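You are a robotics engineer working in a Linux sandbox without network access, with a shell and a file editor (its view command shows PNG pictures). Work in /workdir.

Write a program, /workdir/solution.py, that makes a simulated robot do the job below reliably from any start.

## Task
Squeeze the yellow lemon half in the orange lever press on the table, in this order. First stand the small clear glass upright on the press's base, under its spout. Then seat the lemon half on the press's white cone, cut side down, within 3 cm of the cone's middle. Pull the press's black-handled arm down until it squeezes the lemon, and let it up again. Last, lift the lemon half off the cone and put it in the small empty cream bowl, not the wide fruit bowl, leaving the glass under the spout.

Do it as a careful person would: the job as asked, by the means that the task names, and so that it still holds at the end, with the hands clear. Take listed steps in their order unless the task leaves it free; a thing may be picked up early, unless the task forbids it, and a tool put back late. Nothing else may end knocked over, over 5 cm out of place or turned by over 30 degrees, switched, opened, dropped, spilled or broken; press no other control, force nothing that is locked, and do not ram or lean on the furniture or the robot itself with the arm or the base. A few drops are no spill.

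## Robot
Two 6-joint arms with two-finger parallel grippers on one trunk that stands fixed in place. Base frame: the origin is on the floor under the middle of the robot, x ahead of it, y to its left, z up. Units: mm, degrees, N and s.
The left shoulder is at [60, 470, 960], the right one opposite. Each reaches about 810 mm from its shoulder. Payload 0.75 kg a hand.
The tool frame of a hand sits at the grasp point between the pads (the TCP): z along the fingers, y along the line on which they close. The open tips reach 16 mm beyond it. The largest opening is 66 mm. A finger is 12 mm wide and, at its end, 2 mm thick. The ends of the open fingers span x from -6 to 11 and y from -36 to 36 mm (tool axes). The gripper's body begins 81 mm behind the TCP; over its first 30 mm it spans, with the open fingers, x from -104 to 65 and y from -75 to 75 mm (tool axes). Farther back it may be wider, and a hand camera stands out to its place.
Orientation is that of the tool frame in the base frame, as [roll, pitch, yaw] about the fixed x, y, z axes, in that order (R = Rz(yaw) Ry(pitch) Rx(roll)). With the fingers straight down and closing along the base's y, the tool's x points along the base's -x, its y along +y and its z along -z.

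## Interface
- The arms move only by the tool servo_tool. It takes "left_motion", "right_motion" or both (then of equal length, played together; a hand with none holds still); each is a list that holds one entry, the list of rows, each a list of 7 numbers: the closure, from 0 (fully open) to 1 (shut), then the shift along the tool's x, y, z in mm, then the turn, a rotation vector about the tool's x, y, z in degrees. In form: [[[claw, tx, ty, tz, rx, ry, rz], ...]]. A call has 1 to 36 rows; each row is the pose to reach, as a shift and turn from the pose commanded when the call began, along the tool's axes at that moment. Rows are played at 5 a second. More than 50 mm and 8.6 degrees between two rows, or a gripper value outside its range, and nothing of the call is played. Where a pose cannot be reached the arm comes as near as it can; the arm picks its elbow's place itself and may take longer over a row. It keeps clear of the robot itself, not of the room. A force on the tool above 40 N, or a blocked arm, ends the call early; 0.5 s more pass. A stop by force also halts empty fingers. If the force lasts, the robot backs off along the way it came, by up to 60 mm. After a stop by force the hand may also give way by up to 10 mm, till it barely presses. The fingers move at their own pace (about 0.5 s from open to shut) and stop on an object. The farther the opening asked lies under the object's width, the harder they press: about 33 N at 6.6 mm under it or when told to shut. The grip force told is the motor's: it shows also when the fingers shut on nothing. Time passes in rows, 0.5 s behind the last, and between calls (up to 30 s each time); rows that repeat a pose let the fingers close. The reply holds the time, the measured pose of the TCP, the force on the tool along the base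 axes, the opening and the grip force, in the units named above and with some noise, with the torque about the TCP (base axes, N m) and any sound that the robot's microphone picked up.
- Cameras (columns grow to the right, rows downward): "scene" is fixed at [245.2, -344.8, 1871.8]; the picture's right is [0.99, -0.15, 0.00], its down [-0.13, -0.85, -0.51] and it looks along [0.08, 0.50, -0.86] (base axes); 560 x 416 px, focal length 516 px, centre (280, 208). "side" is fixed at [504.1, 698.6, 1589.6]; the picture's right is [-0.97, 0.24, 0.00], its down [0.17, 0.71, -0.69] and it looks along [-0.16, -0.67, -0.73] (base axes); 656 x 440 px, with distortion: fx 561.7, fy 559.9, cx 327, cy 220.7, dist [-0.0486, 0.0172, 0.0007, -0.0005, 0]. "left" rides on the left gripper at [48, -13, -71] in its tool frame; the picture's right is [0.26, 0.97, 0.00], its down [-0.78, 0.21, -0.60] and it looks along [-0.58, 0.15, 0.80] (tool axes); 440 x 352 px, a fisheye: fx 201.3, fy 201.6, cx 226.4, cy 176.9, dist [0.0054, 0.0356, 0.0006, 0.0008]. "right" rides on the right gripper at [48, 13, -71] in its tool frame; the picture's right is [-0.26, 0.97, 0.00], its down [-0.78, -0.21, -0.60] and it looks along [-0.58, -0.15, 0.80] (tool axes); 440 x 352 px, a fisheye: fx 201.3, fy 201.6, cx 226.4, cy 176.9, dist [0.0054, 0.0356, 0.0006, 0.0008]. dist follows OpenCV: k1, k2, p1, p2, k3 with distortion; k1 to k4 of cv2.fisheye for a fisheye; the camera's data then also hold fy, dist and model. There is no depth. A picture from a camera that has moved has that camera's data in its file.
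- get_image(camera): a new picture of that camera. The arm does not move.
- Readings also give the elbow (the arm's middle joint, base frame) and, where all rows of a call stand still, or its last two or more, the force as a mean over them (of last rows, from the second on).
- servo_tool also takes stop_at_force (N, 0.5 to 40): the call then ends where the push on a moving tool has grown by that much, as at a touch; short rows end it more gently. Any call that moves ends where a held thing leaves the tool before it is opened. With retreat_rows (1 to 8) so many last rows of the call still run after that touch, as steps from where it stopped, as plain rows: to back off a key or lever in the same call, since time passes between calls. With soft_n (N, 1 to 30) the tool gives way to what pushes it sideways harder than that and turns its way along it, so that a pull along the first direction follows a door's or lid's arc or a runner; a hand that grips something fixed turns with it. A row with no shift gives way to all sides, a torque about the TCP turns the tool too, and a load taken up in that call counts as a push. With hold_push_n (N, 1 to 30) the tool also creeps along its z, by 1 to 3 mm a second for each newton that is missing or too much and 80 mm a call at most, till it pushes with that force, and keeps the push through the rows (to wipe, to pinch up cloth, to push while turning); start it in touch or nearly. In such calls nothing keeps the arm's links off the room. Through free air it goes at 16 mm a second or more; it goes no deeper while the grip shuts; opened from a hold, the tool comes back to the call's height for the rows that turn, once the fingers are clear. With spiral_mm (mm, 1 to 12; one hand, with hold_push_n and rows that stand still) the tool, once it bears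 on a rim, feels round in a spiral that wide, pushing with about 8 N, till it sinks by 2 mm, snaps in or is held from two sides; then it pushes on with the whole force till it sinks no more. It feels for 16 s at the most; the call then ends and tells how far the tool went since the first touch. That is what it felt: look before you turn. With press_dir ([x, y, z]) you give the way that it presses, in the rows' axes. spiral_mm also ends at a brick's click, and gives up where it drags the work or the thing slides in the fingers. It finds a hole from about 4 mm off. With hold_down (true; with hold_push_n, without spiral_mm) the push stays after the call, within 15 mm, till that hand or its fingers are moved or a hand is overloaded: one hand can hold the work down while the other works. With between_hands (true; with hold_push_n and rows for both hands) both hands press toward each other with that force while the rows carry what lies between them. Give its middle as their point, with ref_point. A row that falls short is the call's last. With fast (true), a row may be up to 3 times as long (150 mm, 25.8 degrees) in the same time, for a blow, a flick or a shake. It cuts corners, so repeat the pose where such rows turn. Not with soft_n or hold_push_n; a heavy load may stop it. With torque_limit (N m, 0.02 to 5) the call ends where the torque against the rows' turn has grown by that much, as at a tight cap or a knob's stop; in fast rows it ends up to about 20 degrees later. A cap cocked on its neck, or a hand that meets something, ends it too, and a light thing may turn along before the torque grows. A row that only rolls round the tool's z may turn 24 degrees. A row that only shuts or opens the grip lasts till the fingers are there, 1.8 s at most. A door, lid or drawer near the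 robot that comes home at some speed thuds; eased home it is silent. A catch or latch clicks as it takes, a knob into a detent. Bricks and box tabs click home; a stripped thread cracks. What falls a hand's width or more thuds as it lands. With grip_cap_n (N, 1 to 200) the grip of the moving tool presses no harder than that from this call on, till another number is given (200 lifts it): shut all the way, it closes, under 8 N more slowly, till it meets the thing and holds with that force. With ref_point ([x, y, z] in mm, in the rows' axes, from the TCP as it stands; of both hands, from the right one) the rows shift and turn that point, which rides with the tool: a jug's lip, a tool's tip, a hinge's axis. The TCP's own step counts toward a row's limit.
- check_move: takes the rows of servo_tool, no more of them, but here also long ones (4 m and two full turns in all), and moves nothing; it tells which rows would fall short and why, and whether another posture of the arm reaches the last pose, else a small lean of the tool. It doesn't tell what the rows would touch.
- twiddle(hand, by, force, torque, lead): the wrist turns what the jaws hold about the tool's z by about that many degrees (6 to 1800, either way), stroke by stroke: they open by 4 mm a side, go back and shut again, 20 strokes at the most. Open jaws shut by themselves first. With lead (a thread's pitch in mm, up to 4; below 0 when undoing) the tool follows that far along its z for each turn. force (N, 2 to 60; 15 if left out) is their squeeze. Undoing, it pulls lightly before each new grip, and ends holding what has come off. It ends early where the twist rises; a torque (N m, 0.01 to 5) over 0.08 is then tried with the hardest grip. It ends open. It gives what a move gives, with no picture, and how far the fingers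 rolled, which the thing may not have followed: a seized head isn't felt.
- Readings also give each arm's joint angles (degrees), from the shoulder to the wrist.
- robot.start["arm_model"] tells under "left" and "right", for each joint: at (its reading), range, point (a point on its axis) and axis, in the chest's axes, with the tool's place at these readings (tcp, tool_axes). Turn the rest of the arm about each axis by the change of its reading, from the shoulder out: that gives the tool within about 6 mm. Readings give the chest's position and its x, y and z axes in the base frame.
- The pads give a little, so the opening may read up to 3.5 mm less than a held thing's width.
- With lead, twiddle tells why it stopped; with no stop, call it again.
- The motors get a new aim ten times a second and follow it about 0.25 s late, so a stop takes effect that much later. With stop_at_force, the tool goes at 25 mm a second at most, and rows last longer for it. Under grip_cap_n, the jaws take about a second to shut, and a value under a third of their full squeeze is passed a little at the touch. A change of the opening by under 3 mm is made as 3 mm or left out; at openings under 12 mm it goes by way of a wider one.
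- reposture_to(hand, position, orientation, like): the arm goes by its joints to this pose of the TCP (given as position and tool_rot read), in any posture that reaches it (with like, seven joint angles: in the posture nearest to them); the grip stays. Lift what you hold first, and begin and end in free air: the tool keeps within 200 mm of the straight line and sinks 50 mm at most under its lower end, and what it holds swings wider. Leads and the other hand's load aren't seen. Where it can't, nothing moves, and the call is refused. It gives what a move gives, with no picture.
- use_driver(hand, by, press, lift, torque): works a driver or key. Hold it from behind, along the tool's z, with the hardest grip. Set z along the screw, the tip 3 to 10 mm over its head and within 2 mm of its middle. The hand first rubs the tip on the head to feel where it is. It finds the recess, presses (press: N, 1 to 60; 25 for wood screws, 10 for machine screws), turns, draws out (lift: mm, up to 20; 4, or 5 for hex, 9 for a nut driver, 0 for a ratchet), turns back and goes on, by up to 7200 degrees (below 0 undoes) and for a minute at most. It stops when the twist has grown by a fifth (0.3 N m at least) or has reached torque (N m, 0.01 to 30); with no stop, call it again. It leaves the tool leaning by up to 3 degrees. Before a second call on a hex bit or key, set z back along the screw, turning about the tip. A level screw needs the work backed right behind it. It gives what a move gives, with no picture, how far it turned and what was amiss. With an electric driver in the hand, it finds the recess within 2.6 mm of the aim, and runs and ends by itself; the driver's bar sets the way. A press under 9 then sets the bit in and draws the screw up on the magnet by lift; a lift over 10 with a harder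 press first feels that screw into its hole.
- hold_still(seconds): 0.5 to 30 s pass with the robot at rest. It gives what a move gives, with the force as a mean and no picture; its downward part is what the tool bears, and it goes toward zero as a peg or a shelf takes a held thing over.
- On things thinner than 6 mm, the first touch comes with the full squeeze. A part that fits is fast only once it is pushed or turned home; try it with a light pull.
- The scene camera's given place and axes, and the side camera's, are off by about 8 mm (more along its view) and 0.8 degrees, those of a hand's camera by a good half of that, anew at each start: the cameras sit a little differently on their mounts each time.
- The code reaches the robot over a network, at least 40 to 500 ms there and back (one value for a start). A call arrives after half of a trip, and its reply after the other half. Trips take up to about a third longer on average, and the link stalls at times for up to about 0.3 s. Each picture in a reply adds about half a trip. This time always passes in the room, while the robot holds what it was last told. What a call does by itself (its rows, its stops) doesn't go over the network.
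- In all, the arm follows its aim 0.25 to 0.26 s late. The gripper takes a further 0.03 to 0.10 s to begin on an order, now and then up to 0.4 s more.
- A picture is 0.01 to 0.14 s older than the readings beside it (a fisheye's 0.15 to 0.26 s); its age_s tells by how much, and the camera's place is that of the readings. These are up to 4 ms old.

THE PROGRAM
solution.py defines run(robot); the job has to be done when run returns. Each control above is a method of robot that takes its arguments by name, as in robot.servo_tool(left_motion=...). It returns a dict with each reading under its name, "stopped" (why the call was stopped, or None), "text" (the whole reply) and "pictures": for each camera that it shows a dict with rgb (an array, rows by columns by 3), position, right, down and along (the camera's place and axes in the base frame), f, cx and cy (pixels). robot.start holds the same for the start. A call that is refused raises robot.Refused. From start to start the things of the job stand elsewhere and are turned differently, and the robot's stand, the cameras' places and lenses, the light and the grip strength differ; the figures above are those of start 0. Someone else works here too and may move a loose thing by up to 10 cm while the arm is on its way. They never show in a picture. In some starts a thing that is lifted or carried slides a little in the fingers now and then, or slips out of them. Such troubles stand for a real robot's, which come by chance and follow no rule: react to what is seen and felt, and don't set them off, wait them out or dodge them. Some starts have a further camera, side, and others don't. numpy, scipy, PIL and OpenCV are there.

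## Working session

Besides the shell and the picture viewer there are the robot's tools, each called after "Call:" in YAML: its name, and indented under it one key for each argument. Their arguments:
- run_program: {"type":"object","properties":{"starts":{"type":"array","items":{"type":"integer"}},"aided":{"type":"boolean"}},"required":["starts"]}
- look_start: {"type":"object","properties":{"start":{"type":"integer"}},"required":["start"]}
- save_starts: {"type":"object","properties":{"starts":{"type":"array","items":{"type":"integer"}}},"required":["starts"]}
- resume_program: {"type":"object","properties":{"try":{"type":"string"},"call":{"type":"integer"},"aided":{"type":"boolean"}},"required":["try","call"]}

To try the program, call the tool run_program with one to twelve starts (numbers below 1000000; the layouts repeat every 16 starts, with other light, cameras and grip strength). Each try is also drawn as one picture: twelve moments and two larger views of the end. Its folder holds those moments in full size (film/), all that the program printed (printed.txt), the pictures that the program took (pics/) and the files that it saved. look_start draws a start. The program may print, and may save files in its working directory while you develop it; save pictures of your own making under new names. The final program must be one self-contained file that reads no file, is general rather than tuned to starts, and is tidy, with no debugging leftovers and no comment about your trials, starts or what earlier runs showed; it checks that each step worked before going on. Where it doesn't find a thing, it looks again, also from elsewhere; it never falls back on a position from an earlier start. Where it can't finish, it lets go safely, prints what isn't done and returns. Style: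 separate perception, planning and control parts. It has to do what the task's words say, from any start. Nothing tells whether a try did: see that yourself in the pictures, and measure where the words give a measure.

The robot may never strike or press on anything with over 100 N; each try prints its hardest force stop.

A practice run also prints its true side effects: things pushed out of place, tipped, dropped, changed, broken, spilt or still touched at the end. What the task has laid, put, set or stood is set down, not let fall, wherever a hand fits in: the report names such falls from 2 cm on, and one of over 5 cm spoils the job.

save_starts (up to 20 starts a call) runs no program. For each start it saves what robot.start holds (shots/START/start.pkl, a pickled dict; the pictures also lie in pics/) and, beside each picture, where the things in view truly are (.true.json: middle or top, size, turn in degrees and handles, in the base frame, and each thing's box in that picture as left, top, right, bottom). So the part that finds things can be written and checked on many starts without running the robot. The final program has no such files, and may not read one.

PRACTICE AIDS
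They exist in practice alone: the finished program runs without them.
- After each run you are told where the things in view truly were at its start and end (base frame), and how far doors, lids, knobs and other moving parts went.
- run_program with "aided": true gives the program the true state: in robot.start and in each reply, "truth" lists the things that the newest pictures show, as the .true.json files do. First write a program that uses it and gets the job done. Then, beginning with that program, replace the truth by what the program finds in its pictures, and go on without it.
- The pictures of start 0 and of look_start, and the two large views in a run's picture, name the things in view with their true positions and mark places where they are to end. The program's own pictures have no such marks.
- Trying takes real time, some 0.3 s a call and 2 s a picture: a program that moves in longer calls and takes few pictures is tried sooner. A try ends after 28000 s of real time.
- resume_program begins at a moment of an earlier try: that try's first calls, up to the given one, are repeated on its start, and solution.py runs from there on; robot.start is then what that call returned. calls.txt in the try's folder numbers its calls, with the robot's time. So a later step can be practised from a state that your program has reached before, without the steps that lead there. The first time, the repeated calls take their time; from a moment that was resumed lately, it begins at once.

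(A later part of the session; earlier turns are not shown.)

View /workdir/v/scene0.png

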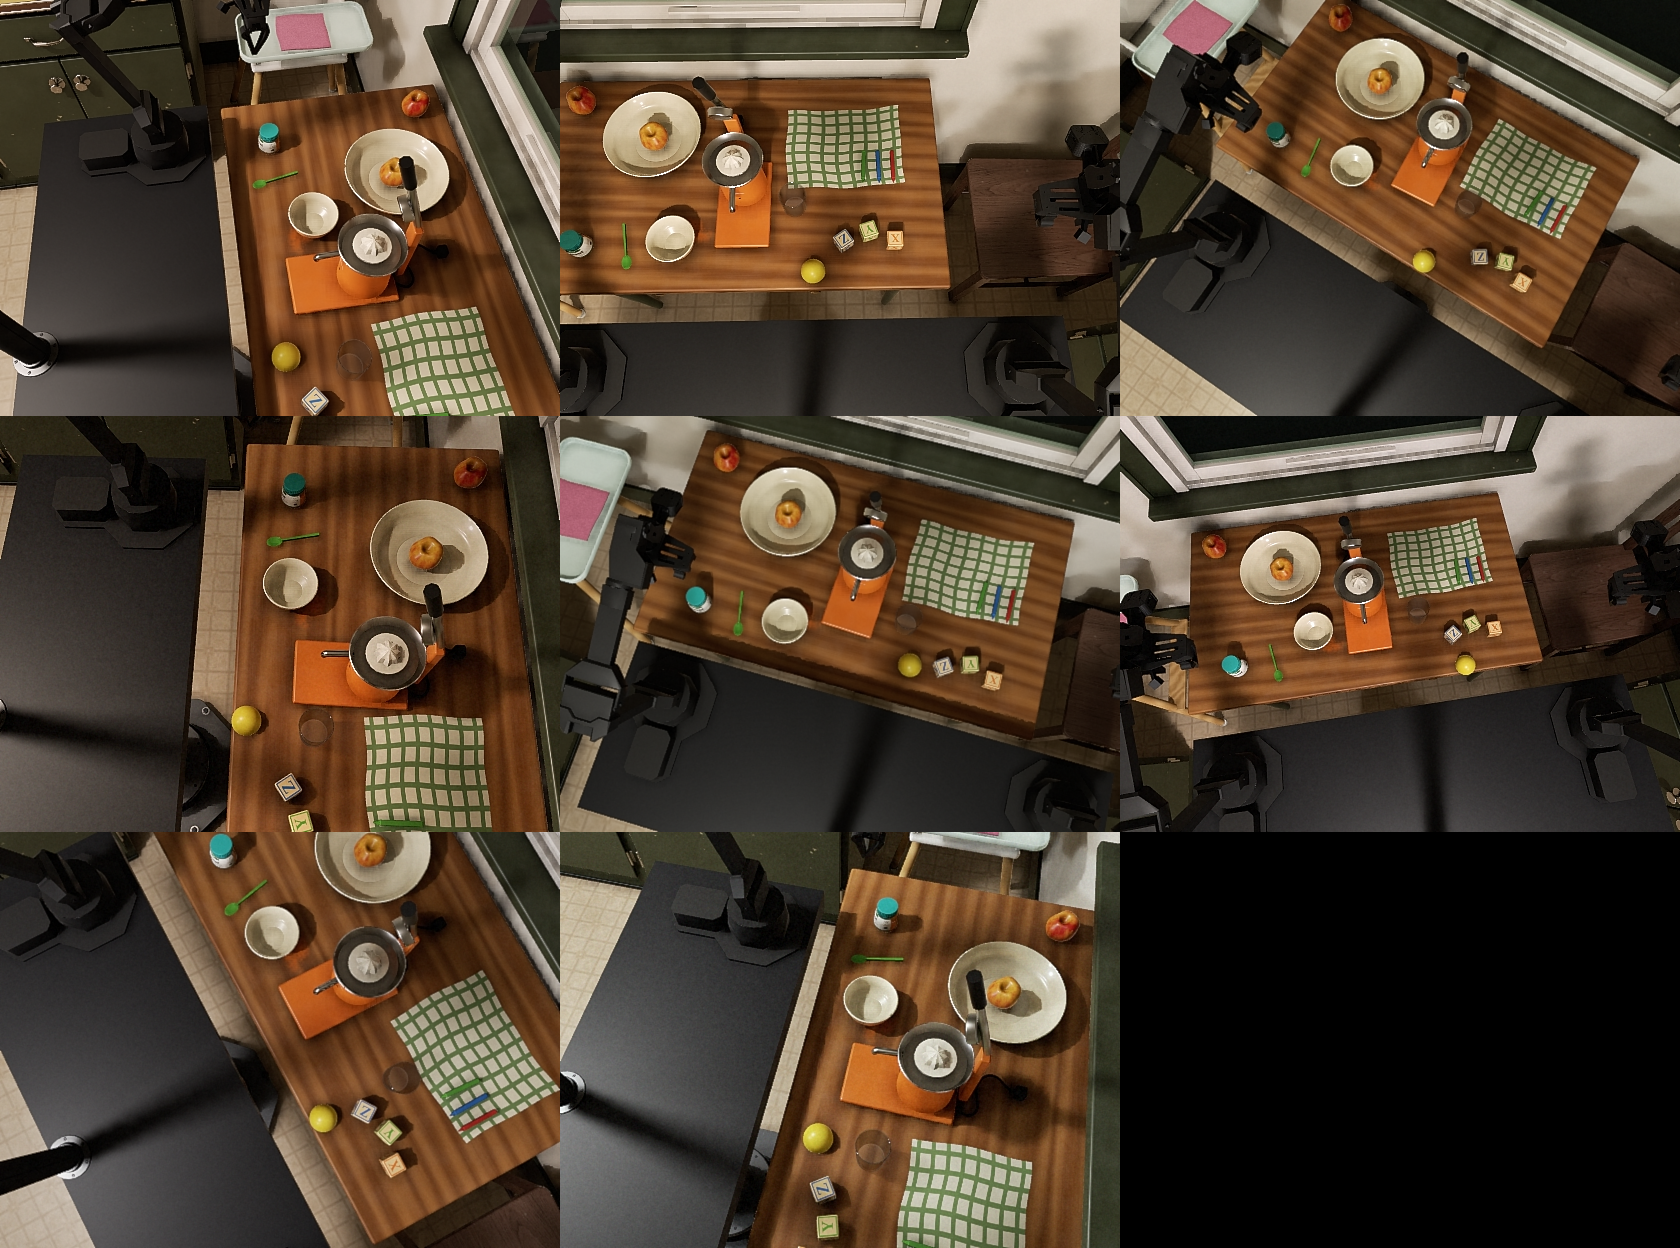

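View /workdir/v/scene1.png

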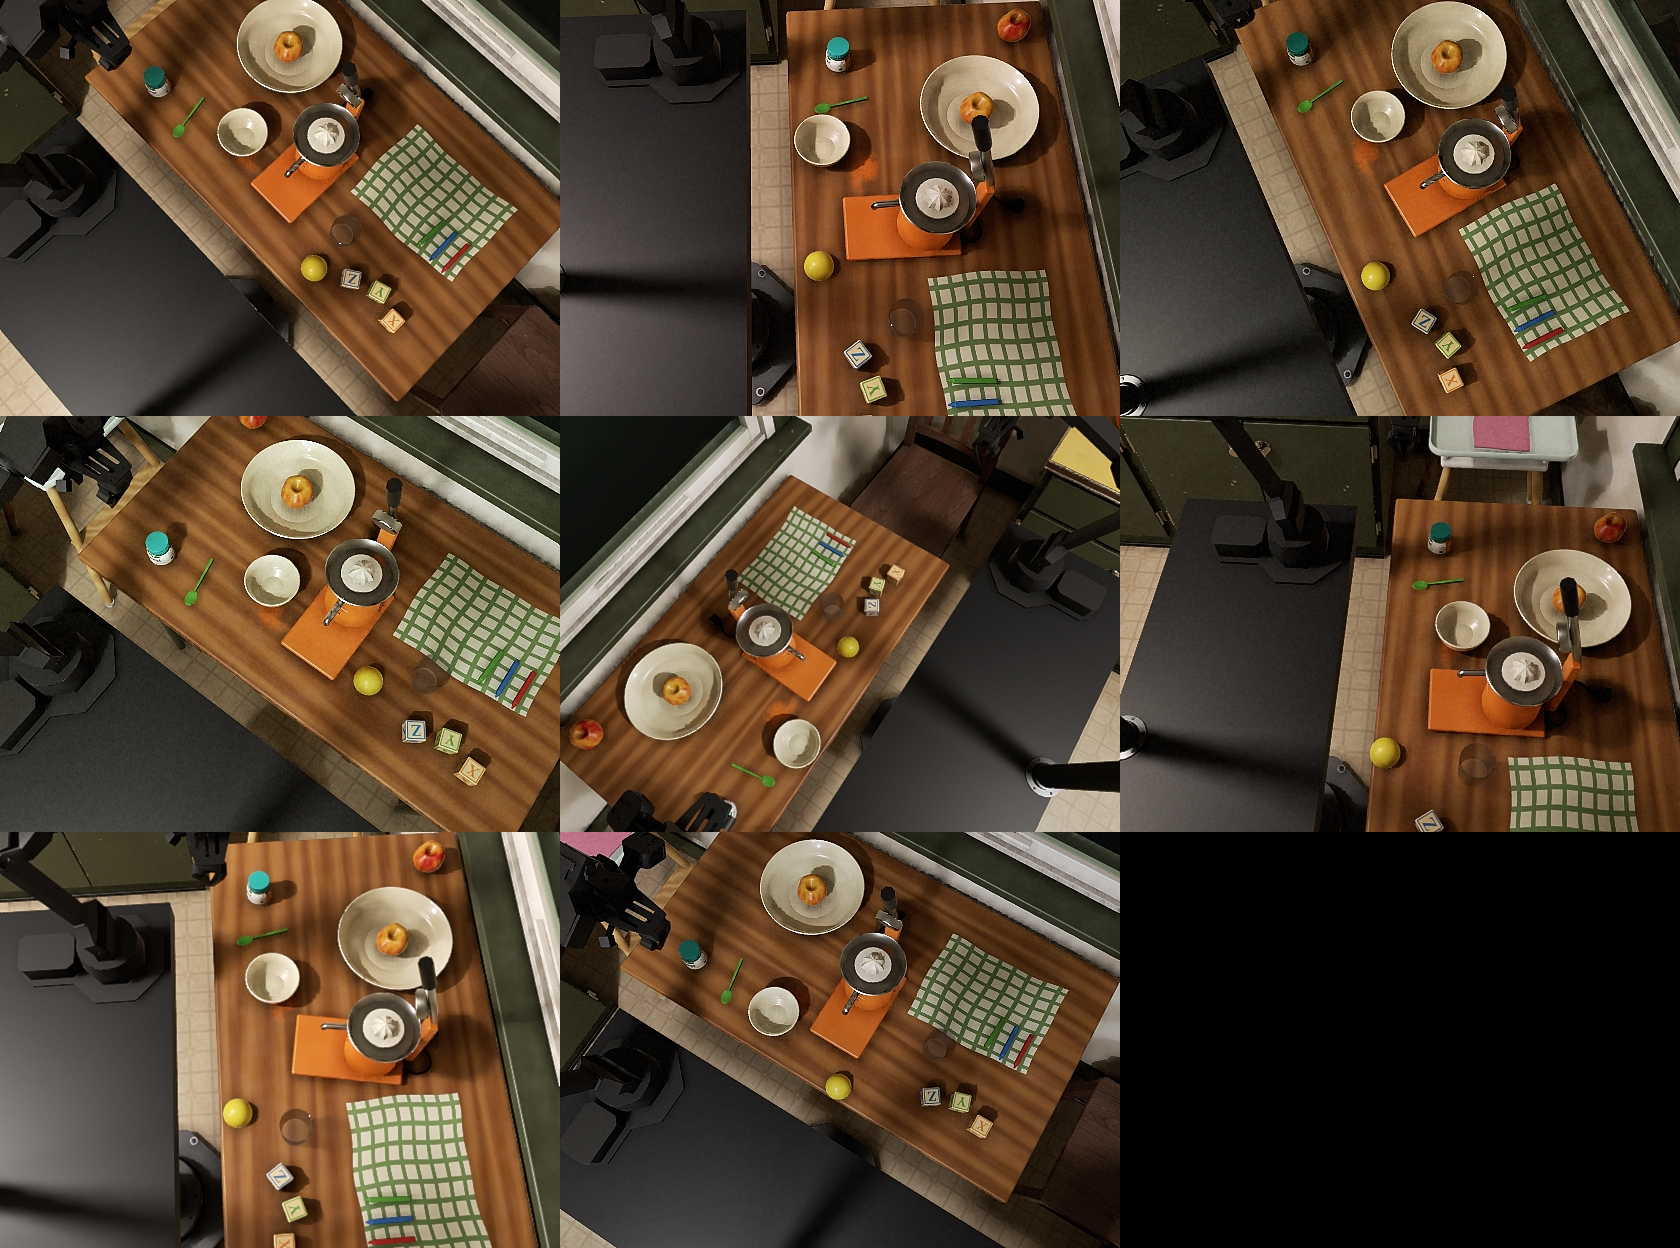

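View /workdir/v/side0.png

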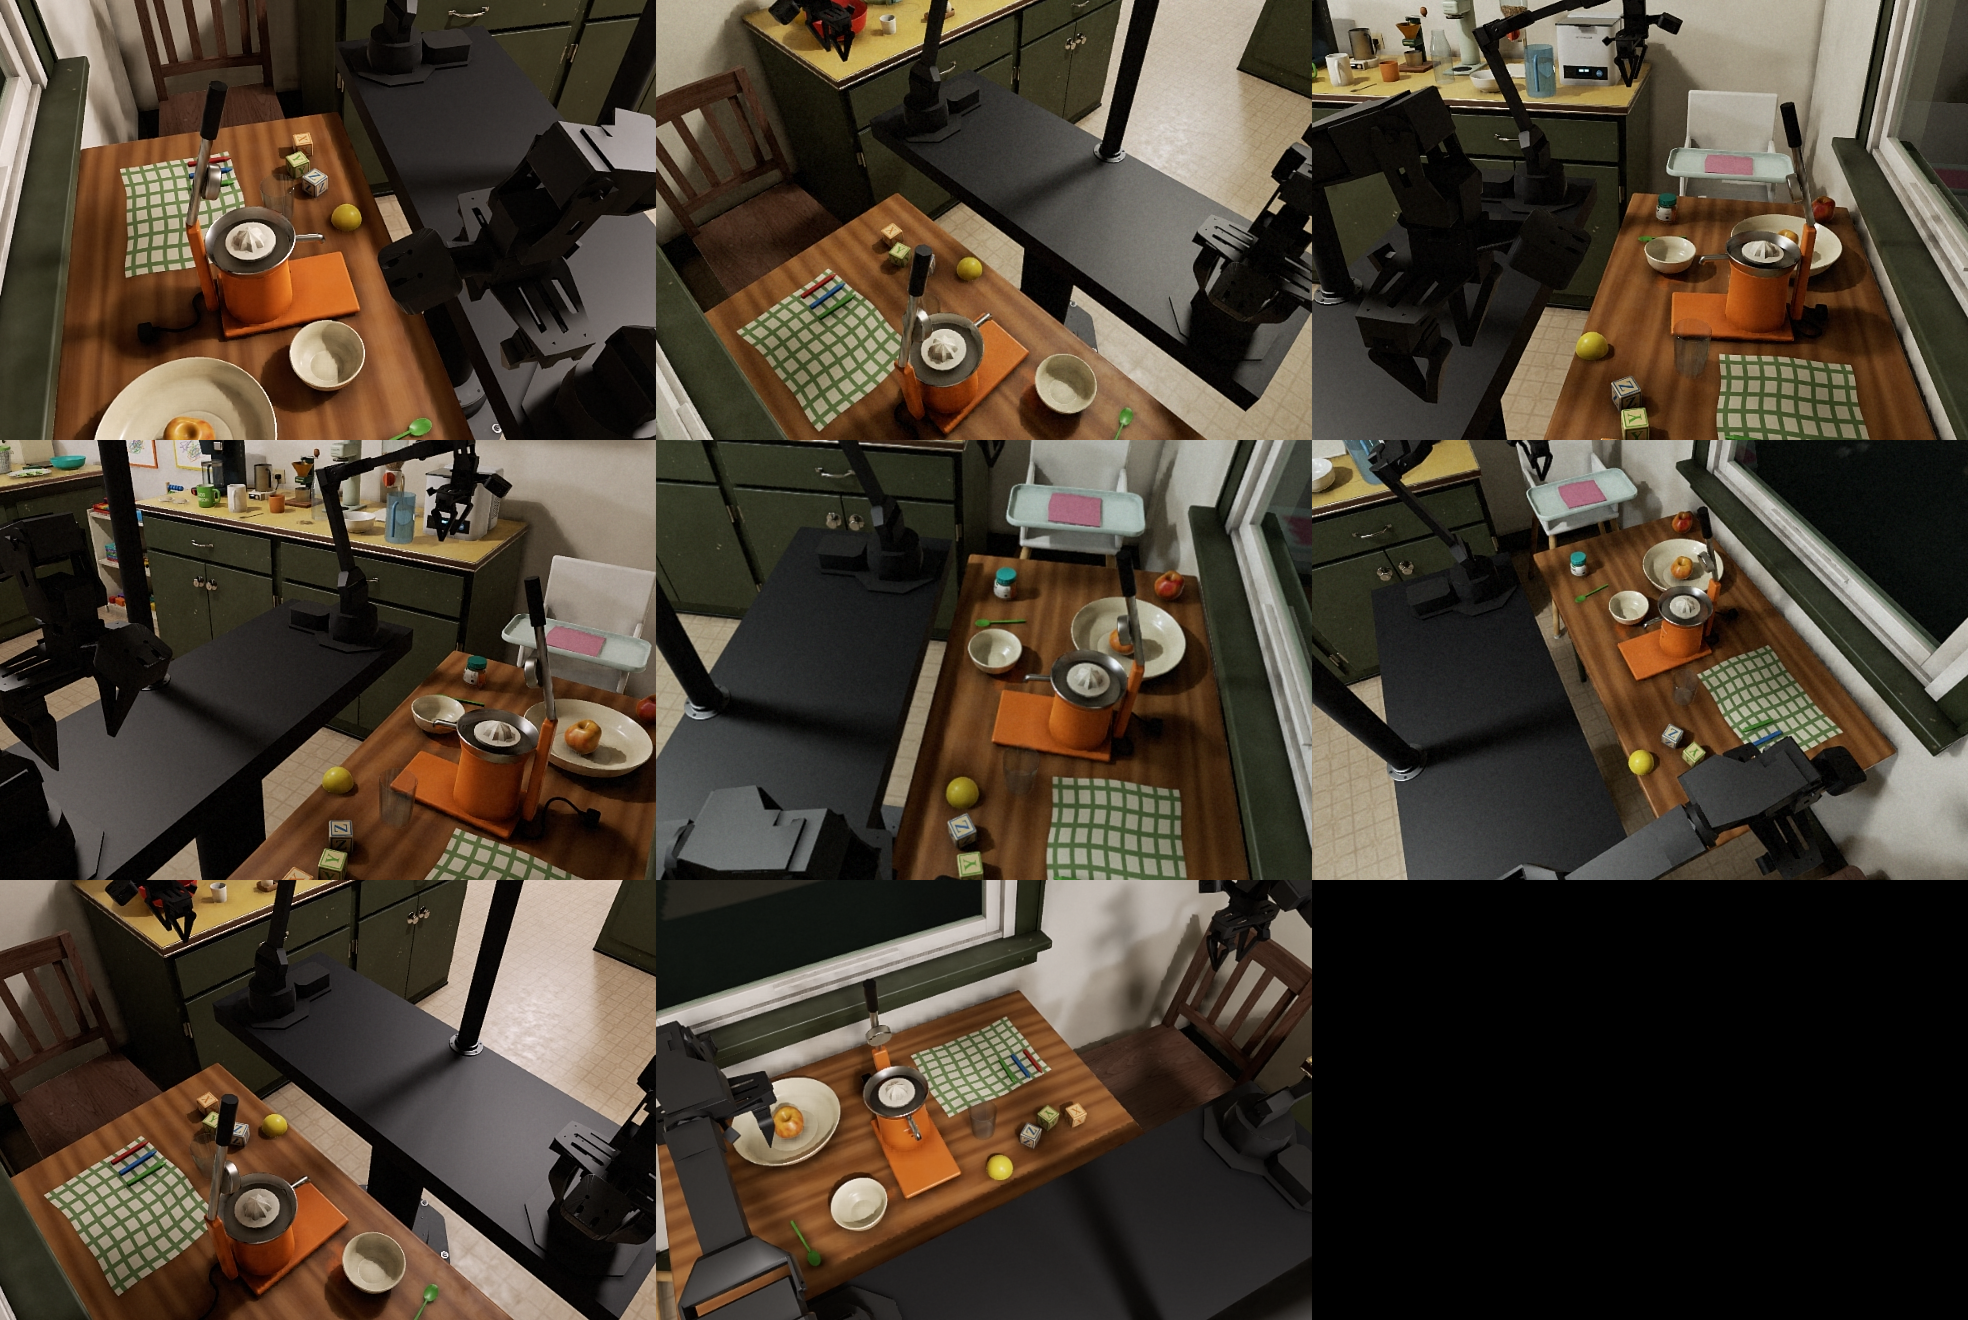

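```bash
cd /workdir; python3 -c "
from PIL import Image
a=Image.open('shots/2/pics/000_side.png').crop((240,90,580,400)).resize((1020,930),Image.LANCZOS)
b=Image.open('shots/3/pics/000_side.png').crop((316,130,656,440)).resize((1020,930),Image.LANCZOS)
m=Image.new('RGB',(2040,930)); m.paste(a,(0,0)); m.paste(b,(1020,0)); m.save('v/z.png')
"
```

```text
(no output)
```

View /workdir/v/z.png

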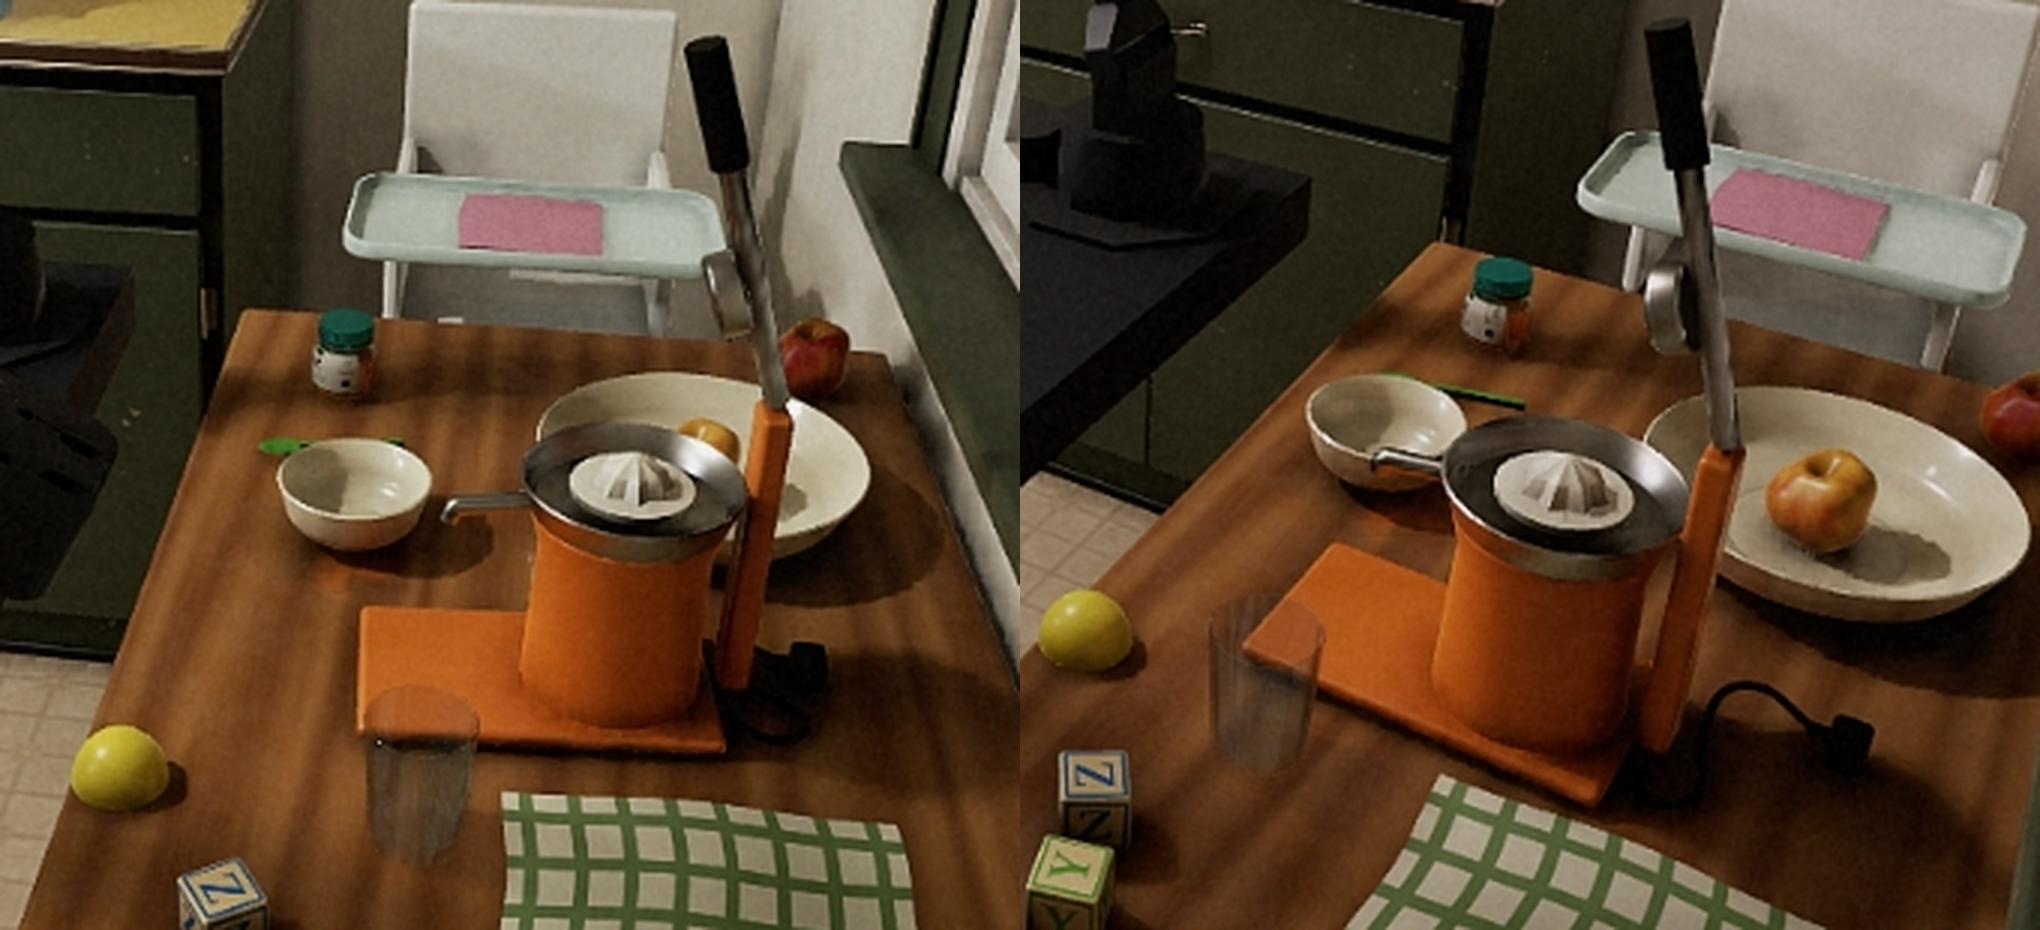

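```bash
cd /workdir; mkdir -p dev; cat > dev/base.py <<'E'
import numpy as np, pickle, time
from scipy.spatial.transform import Rotation as Rot
np.set_printoptions(precision=1, suppress=True, linewidth=200)
def rpy2R(r): return Rot.from_euler('xyz', r, degrees=True).as_matrix()
def toolR(az, tilt, roll=0):
    return Rot.from_euler('ZY', [az, -tilt], degrees=True).as_matrix() @ np.diag([-1., 1, -1]) @ Rot.from_euler('z', roll, degrees=True).as_matrix()
class H:
    def __init__(s, robot):
        s.r = robot; s.last = robot.start; s.claw = {'left': 0., 'right': 0.}; s.log = []; s.truth = {}
        s.upd(robot.start)
    def upd(s, rep):
        if 'left_position' in rep: s.last = rep
        tr = rep.get('truth')
        if tr:
            for t in (tr['things'] if isinstance(tr, dict) else tr): s.truth[t['name']] = t
        return rep
    def pose(s, h):
        return np.array(s.last[h + '_position'], float), rpy2R(s.last[h + '_tool_rot'])
    def show(s, h, tag, p=None, R=None):
        q, Q = s.pose(h); l = s.last
        e = '' if p is None else f'err {q-p} rot {np.degrees(Rot.from_matrix(Q@R.T).as_rotvec())}'
        print(f"{tag}: t={l['clock']} p={q} {e} F={l[h+'_wrist_force']} w={l[h+'_grip_width']} gf={l[h+'_grip_force']} J={l[h+'_joint angles']} stop={l['stopped']}")
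    def path(s, h, poses, claw=None, step=30., turn=6., hold=0, **kw):
        if claw is not None: s.claw[h] = claw
        p0, R0 = s.pose(h); rows = []; a, A = p0, R0
        for b, B in poses:
            b = np.array(b, float); rv = Rot.from_matrix(A.T @ B).as_rotvec()
            n = max(1, int(np.ceil(max(np.linalg.norm(b - a) / step, np.degrees(np.linalg.norm(rv)) / turn))))
            for k in range(1, n + 1):
                f = k / n; P = a + f * (b - a); Q = A @ Rot.from_rotvec(rv * f).as_matrix()
                rows.append([s.claw[h], *(R0.T @ (P - p0)), *np.degrees(Rot.from_matrix(R0.T @ Q).as_rotvec())])
            a, A = b, B
        rows += [rows[-1]] * hold
        assert len(rows) <= 36, len(rows)
        return s.upd(s.r.servo_tool(**{h + '_motion': [[[float(x) for x in r] for r in rows]]}, **kw))
    def go(s, h, p, R, tag='go', fix=1, **kw):
        p = np.array(p, float)
        s.path(h, [(p, R)], **kw); s.show(h, tag, p, R)
        for i in range(fix):
            s.path(h, [(p, R)]); s.show(h, tag + '+', p, R)
    def grip(s, h, c, n=4, **kw):
        s.claw[h] = c
        s.upd(s.r.servo_tool(**{h + '_motion': [[[c, 0, 0, 0, 0, 0, 0]] * n]}, **kw)); s.show(h, 'grip')
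    def snap(s, cam, tag=''):
        rep = s.upd(s.r.get_image(camera=cam))
        s.log.append(dict(tag=tag, cam=cam, pic=rep['pictures'][cam], read={k: v for k, v in s.last.items() if k not in ('pictures', 'text', 'truth')}, truth=dict(s.truth)))
        return rep
    def save(s): pickle.dump(s.log, open('log.pkl', 'wb'))
E
cat > dev/e1.py <<'E'
def run(robot):
    h = H(robot)
    print(type(robot.start.get('truth')), dir(robot))
    T = h.truth
    L = 'left'
    h.go(L, [300, 150, 1100], toolR(-45, 0))
    print(h.last.keys(), list(h.last.get('pictures', {})), h.last['text'])
    r = h.snap(L, 'a'); print(r.keys(), r['text'])
    h.go(L, [330, 0, 1000], toolR(-55, 10)); h.snap(L, 'b')
    g = np.array(T['juice glass']['centre'])
    h.go(L, [g[0]-30, g[1]+30, 900], toolR(-55, 35)); h.snap(L, 'c'); h.snap('scene'); h.snap('side')
    h.go(L, [330, 50, 1000], toolR(-55, 35)); h.snap(L, 'd')
    h.go(L, [350, 200, 1020], toolR(-35, 50)); h.snap(L, 'e'); h.snap('scene'); h.snap('side')
    h.go(L, [300, 0, 1100], toolR(-90, 0)); h.snap(L, 'f')
    h.go('right', [320, -330, 1150], toolR(90, 50)); h.snap('right', 'g')
    h.go(L, [300, -60, 1080], toolR(0, 0)); h.snap('right', 'h'); h.snap('scene'); h.snap('side')
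    h.save()
E
cat dev/base.py dev/e1.py > solution.py
```

```text
(no output)
```

Call:
run_program:
  starts: [3]
  aided: true

```text
start 3: the program ran to its end; ended at 37 s after 30 calls; force stops 0; side effects: none; picture: runs/002_start3/film.png
truly, at the start (base frame, mm): juice glass middle [430.0, 1.0, 790.0], turned 94.0 degrees; juice spout stand top [440.0, 128.0, 760.0], turned -92.0 degrees; lemon half middle [291.0, 23.0, 763.0], turned 55.0 degrees; citrus press middle [518.0, 126.0, 858.0], turned -92.0 degrees; citrus press arm middle [595.0, 123.0, 1098.0], turned to -0.0 degrees (shut 0.0, open 78.0); dessert bowl middle [376.0, 316.0, 771.0], turned -19.0 degrees; carrot baby food jar lid middle [380.0, 560.0, 808.0], turned -90.0 degrees; carrot baby food jar middle [380.0, 560.0, 778.0], turned -90.0 degrees; toddler spoon middle [380.0, 450.0, 748.0], turned 102.0 degrees
truly, at the end (base frame, mm): juice glass middle [430.0, 1.0, 790.0], turned 94.0 degrees; juice spout stand top [440.0, 128.0, 760.0], turned -92.0 degrees; lemon half middle [291.0, 23.0, 763.0], turned 55.0 degrees; citrus press middle [518.0, 126.0, 858.0], turned -92.0 degrees; citrus press arm middle [595.0, 123.0, 1098.0], turned to -0.0 degrees (shut 0.0, open 78.0); dessert bowl middle [376.0, 316.0, 771.0], turned -19.0 degrees; reamer cone middle [557.0, 124.0, 914.0], slid to -0.0 (shut 0.0, open 4.0); letter block middle [380.0, -110.0, 765.0], turned 124.0 degrees; letter block middle [380.0, -240.0, 765.0], turned 90.0 degrees; letter block middle [405.0, -175.0, 765.0], turned 107.0 degrees
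truly, parts that move: citrus press arm turns from 0 (shut) to 78 (open) degrees: -0 at the start, -0 to -0 on the way, -0 at the end; reamer cone slides from 0 (shut) to 4 (open) mm: -0 at the start, -0 to -0 on the way, -0 at the end
on: [-0.0, -0.1, 960.2]
chest axes: [[1.0, 0.0, 0.0], [0.0, 1.0, 0.0], [0.0, 0.0, 1.0]]
dict_keys(['stopped', 'text', 'taken', 'truth', 'pictures']) taken
go: t=6.9 p=[ 326.4   -2.2 1000.5] err [-3.6 -2.2  0.5] rot [ 0.2  0.5 -0.1] F=[-10.8, 19.7, -6.1] w=66.1 gf=0.1 J=[60.8, 32.0, 0.0, 55.2, -0.7, 83.3, 5.8] stop=None
go+: t=8.0 p=[ 329.5   -4.7 1000.9] err [-0.5 -4.7  0.9] rot [-0.5 -0.2 -0.3] F=[0.3, -3.4, 4.6] w=66.1 gf=0.0 J=[60.8, 32.1, 0.0, 55.1, -0.9, 82.4, 5.5] stop=None
go: t=10.4 p=[402.2  33.4 887.3] err [  2.2   2.4 -12.7] rot [ 1.5  0.7 -0. ] F=[10.0, -12.8, -2.6] w=66.1 gf=0.1 J=[51.2, 26.0, 0.0, 93.9, 4.1, 26.9, -7.0] stop=None
go+: t=11.4 p=[401.7  32.8 896.5] err [ 1.7  1.8 -3.5] rot [0.1 0.2 0.2] F=[12.2, -14.9, -2.9] w=66.1 gf=0.1 J=[51.2, 24.7, 0.0, 94.6, 5.0, 26.0, -7.4] stop=None
go: t=15.0 p=[ 328.1   49.9 1003.2] err [-1.9 -0.1  3.2] rot [-0.7 -0.5 -0.2] F=[9.2, -13.1, -0.4] w=66.1 gf=0.0 J=[58.1, 6.7, 0.0, 99.9, -2.8, 37.7, 4.5] stop=None
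go+: t=16.1 p=[ 326.6   52.2 1001.5] err [-3.4  2.2  1.5] rot [ 0.  -0.  -0.2] F=[-2.3, 1.7, -6.1] w=66.1 gf=0.1 J=[58.2, 6.7, 0.0, 99.9, -2.7, 38.6, 4.5] stop=None
go: t=18.9 p=[ 350.8  197.2 1020.8] err [ 0.8 -2.8  0.8] rot [-0.5  0.1  0.4] F=[8.4, -10.1, 2.7] w=66.1 gf=0.1 J=[48.2, -16.7, 0.0, 129.4, -29.9, 20.5, 37.5] stop=None
go+: t=20.1 p=[ 350.   199.3 1020.1] err [ 0.  -0.7  0.1] rot [-0.2 -0.3  0. ] F=[8.5, -10.6, -0.4] w=66.1 gf=0.0 J=[48.0, -17.1, 0.0, 129.9, -30.4, 20.1, 37.2] stop=None
go: t=25.2 p=[ 302.6   17.2 1097.7] err [ 2.6 17.2 -2.3] rot [-2.5 -2.   3.5] F=[-6.4, 11.2, -5.3] w=66.1 gf=0.0 J=[62.1, 42.6, 0.0, 15.8, -0.8, 118.4, -24.8] stop=None
go+: t=26.3 p=[ 302.    17.  1101.3] err [ 2.  17.   1.3] rot [-3.1 -2.3  3.5] F=[-4.4, 9.1, -3.0] w=66.1 gf=0.0 J=[62.1, 42.4, 0.0, 15.5, -0.8, 118.3, -24.8] stop=None
go: t=31.2 p=[ 320.3 -332.8 1153.3] err [ 0.3 -2.8  3.3] rot [-0.5 -0.7 -0.5] F=[-0.1, 0.3, 4.2] w=66.1 gf=0.1 J=[-3.3, -19.0, 0.0, 105.2, 49.6, 94.1, -89.4] stop=None
go+: t=32.3 p=[ 318.8 -329.4 1149.3] err [-1.2  0.6 -0.7] rot [ 0.1 -0.1  0.4] F=[0.7, -1.0, 5.3] w=66.1 gf=0.1 J=[-2.7, -18.7, 0.0, 105.9, 50.1, 94.1, -90.0] stop=None
go: t=33.8 p=[ 301.9   15.1 1099.3] err [ 1.9 75.1 19.3] rot [ -0.8  -4.  -84. ] F=[0.4, 0.4, 2.5] w=66.1 gf=0.1 J=[62.2, 44.0, 0.0, 12.8, -0.7, 119.5, -22.2] stop=None
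go+: t=34.9 p=[ 301.3   14.3 1097.4] err [ 1.3 74.3 17.4] rot [ -0.8  -3.9 -81.4] F=[-4.4, 9.8, -3.1] w=66.1 gf=0.1 J=[62.4, 42.8, 0.0, 15.7, -0.8, 118.0, -19.5] stop=None
```

```bash
cd /workdir; ls -R runs/002_start3 | head -70; head -c 2500 runs/002_start3/printed.txt; head -20 runs/002_start3/calls.txt | cut -c1-200
```

```text
runs/002_start3:
calls.txt
film
film.png
log.pkl
pics
printed.txt
solution.py

runs/002_start3/film:
00_0s.png
01_7s.png
02_7s.png
03_12s.png
04_19s.png
05_21s.png
06_21s.png
07_26s.png
08_32s.png
09_36s.png
10_36s.png
11_37s.png

runs/002_start3/pics:
000_left.json
000_left.png
000_right.json
000_right.png
000_scene.json
000_scene.png
000_side.json
000_side.png
003_left.json
003_left.png
007_left.json
007_left.png
010_left.json
010_left.png
011_scene.json
011_scene.png
012_side.json
012_side.png
015_left.json
015_left.png
019_left.json
019_left.png
020_scene.json
020_scene.png
021_side.json
021_side.png
025_left.json
025_left.png
029_right.json
029_right.png
032_right.json
032_right.png
033_scene.json
033_scene.png
034_side.json
034_side.png
<class 'list'> ['Refused', '__class__', '__delattr__', '__dict__', '__dir__', '__doc__', '__eq__', '__firstlineno__', '__format__', '__ge__', '__getattr__', '__getattribute__', '__getstate__', '__gt__', '__hash__', '__init__', '__init_subclass__', '__le__', '__lt__', '__module__', '__ne__', '__new__', '__reduce__', '__reduce_ex__', '__repr__', '__setattr__', '__sizeof__', '__static_attributes__', '__str__', '__subclasshook__', '__weakref__', '_answer', '_n', 'start']
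go: t=2.9 p=[ 301.1  153.8 1097.3] err [ 1.1  3.8 -2.7] rot [ 0.8 -0.1  0.4] F=[-9.6, 13.3, -10.2] w=66.1 gf=0.1 J=[52.9, 8.6, 0.0, 71.9, -0.5, 100.1, 8.2] stop=None
go+: t=4.0 p=[ 300.3  150.1 1100.4] err [0.3 0.1 0.4] rot [ 0.2 -0.2  0. ] F=[-9.9, 13.8, -11.4] w=66.1 gf=0.0 J=[53.2, 8.8, 0.0, 71.0, -0.3, 100.2, 8.1] stop=None
dict_keys(['stopped', 'text', 'clock', 'left_position', 'left_tool_rot', 'left_wrist_force', 'left_ft_torque', 'left_grip_width', 'left_grip_force', 'left_joint angles', 'left_elbow', 'right_position', 'right_tool_rot', 'right_wrist_force', 'right_ft_torque', 'right_grip_width', 'right_grip_force', 'right_joint angles', 'right_elbow', "left joints allow a turn about the tool's z of", 'chest position', 'chest axes', 'truth', 'pictures']) [] clock: 4.0
left_position: [300.3, 150.1, 1100.4]
left_tool_rot: [179.7, 0.0, 135.0]
left_wrist_force: [-9.9, 13.8, -11.4]
left_ft_torque: [-0.16, -0.17, -0.02]
left_grip_width: 66.1
left_grip_force: 0.0
left_joint angles: [53.2, 8.8, 0.0, 71.0, -0.3, 100.2, 8.1]
left_elbow: [123.0, 386.1, 1247.1]
right_position: [300.5, -469.7, 1158.8]
right_tool_rot: [179.9, -0.2, 179.8]
right_wrist_force: [0.5, 0.3, -0.5]
right_ft_torque: [-0.01, -0.22, -0.02]
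right_grip_width: 66.1
right_grip_force: 0.0
right_joint angles: [0.0, -19.3, 0.0, 90.7, 0.1, 108.9, 0.2]
right_elbow: [17.0, -470.0, 1263.1]
left joints allow a turn about the tool's z of: [180.0, -160.0]
chest position: [-0.0, -0.1, 960.2]
chest axes: [[1.0, 0.0, 0.0], [0.0, 1.0, 0.0], [0.0, 0.0, 1.0]]
dict_keys(['stopped', 'text', 'taken', 'truth', 'pictures']) taken
go: t=6.9 p=[ 326.4   -2.2 1000.5] err [-3.6 -2.2  0.5] rot [ 0.2  0.5 -0.1] F=[-10.8, 19.7, -6.1] w=66.1 gf=0.1 J=[60.8, 32.0, 0.0, 55.2, -0.7, 83.3, 5.8] stop=None
go+: t=8.0 p=[ 329.5   -4.7 1000.9] err [-0.5 -4.7  0.9] rot [-0.5 -0.2 -0.3] F=[0.3, -3.4, 4.6] w=66.1 gf=0.0 J=[60.8, 32.1, 0.0, 55.1, -0.9, 82.4, 5.5] stop=None
go: t=10.4 p=[402.2  33.4 887.3] err [  2.2   2.4 -12.7] rot [ 1.5  0.7 -0. ] F=[10.0, -12.8, -2.6] w1 2.9 s servo_tool
2 4.0 s servo_tool
3 4.4 s get_image
4 6.9 s servo_tool
5 8.0 s servo_tool
6 8.4 s get_image
7 10.4 s servo_tool
8 11.4 s servo_tool
9 11.8 s get_image
10 12.3 s get_image
11 12.9 s get_image
12 15.0 s servo_tool
13 16.1 s servo_tool
14 16.5 s get_image
15 18.9 s servo_tool
16 20.1 s servo_tool
17 20.4 s get_image
18 20.9 s get_image
19 21.4 s get_image
20 25.2 s servo_tool
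```

```bash
cd /workdir; cat > dev/mont.py <<'E'
import sys
from PIL import Image, ImageDraw
def mont(files, out, cols=3, scale=1.0):
    ims=[Image.open(f).convert('RGB') for f in files]
    ims=[i.resize((int(i.width*scale),int(i.height*scale)),Image.LANCZOS) for i in ims]
    W=max(i.width for i in ims);H=max(i.height for i in ims)
    m=Image.new('RGB',(W*min(cols,len(ims)),H*((len(ims)+cols-1)//cols)))
    for k,(i,f) in enumerate(zip(ims,files)):
        ImageDraw.Draw(i).text((2,2),f.split('/')[-1][:-4],fill=(0,255,255)); m.paste(i,((k%cols)*W,(k//cols)*H))
    m.save(out)
if __name__=='__main__':
    mont(sys.argv[4:],sys.argv[1],int(sys.argv[2]),float(sys.argv[3]))
E
cd runs/002_start3/pics; python3 ../../../dev/mont.py ../../../v/m.png 3 1.4 003_left.png 007_left.png 010_left.png 015_left.png 019_left.png 029_right.png; python3 ../../../dev/mont.py ../../../v/m2.png 2 1.2 011_scene.png 012_side.png 020_scene.png 021_side.png
```

```text
(no output)
```

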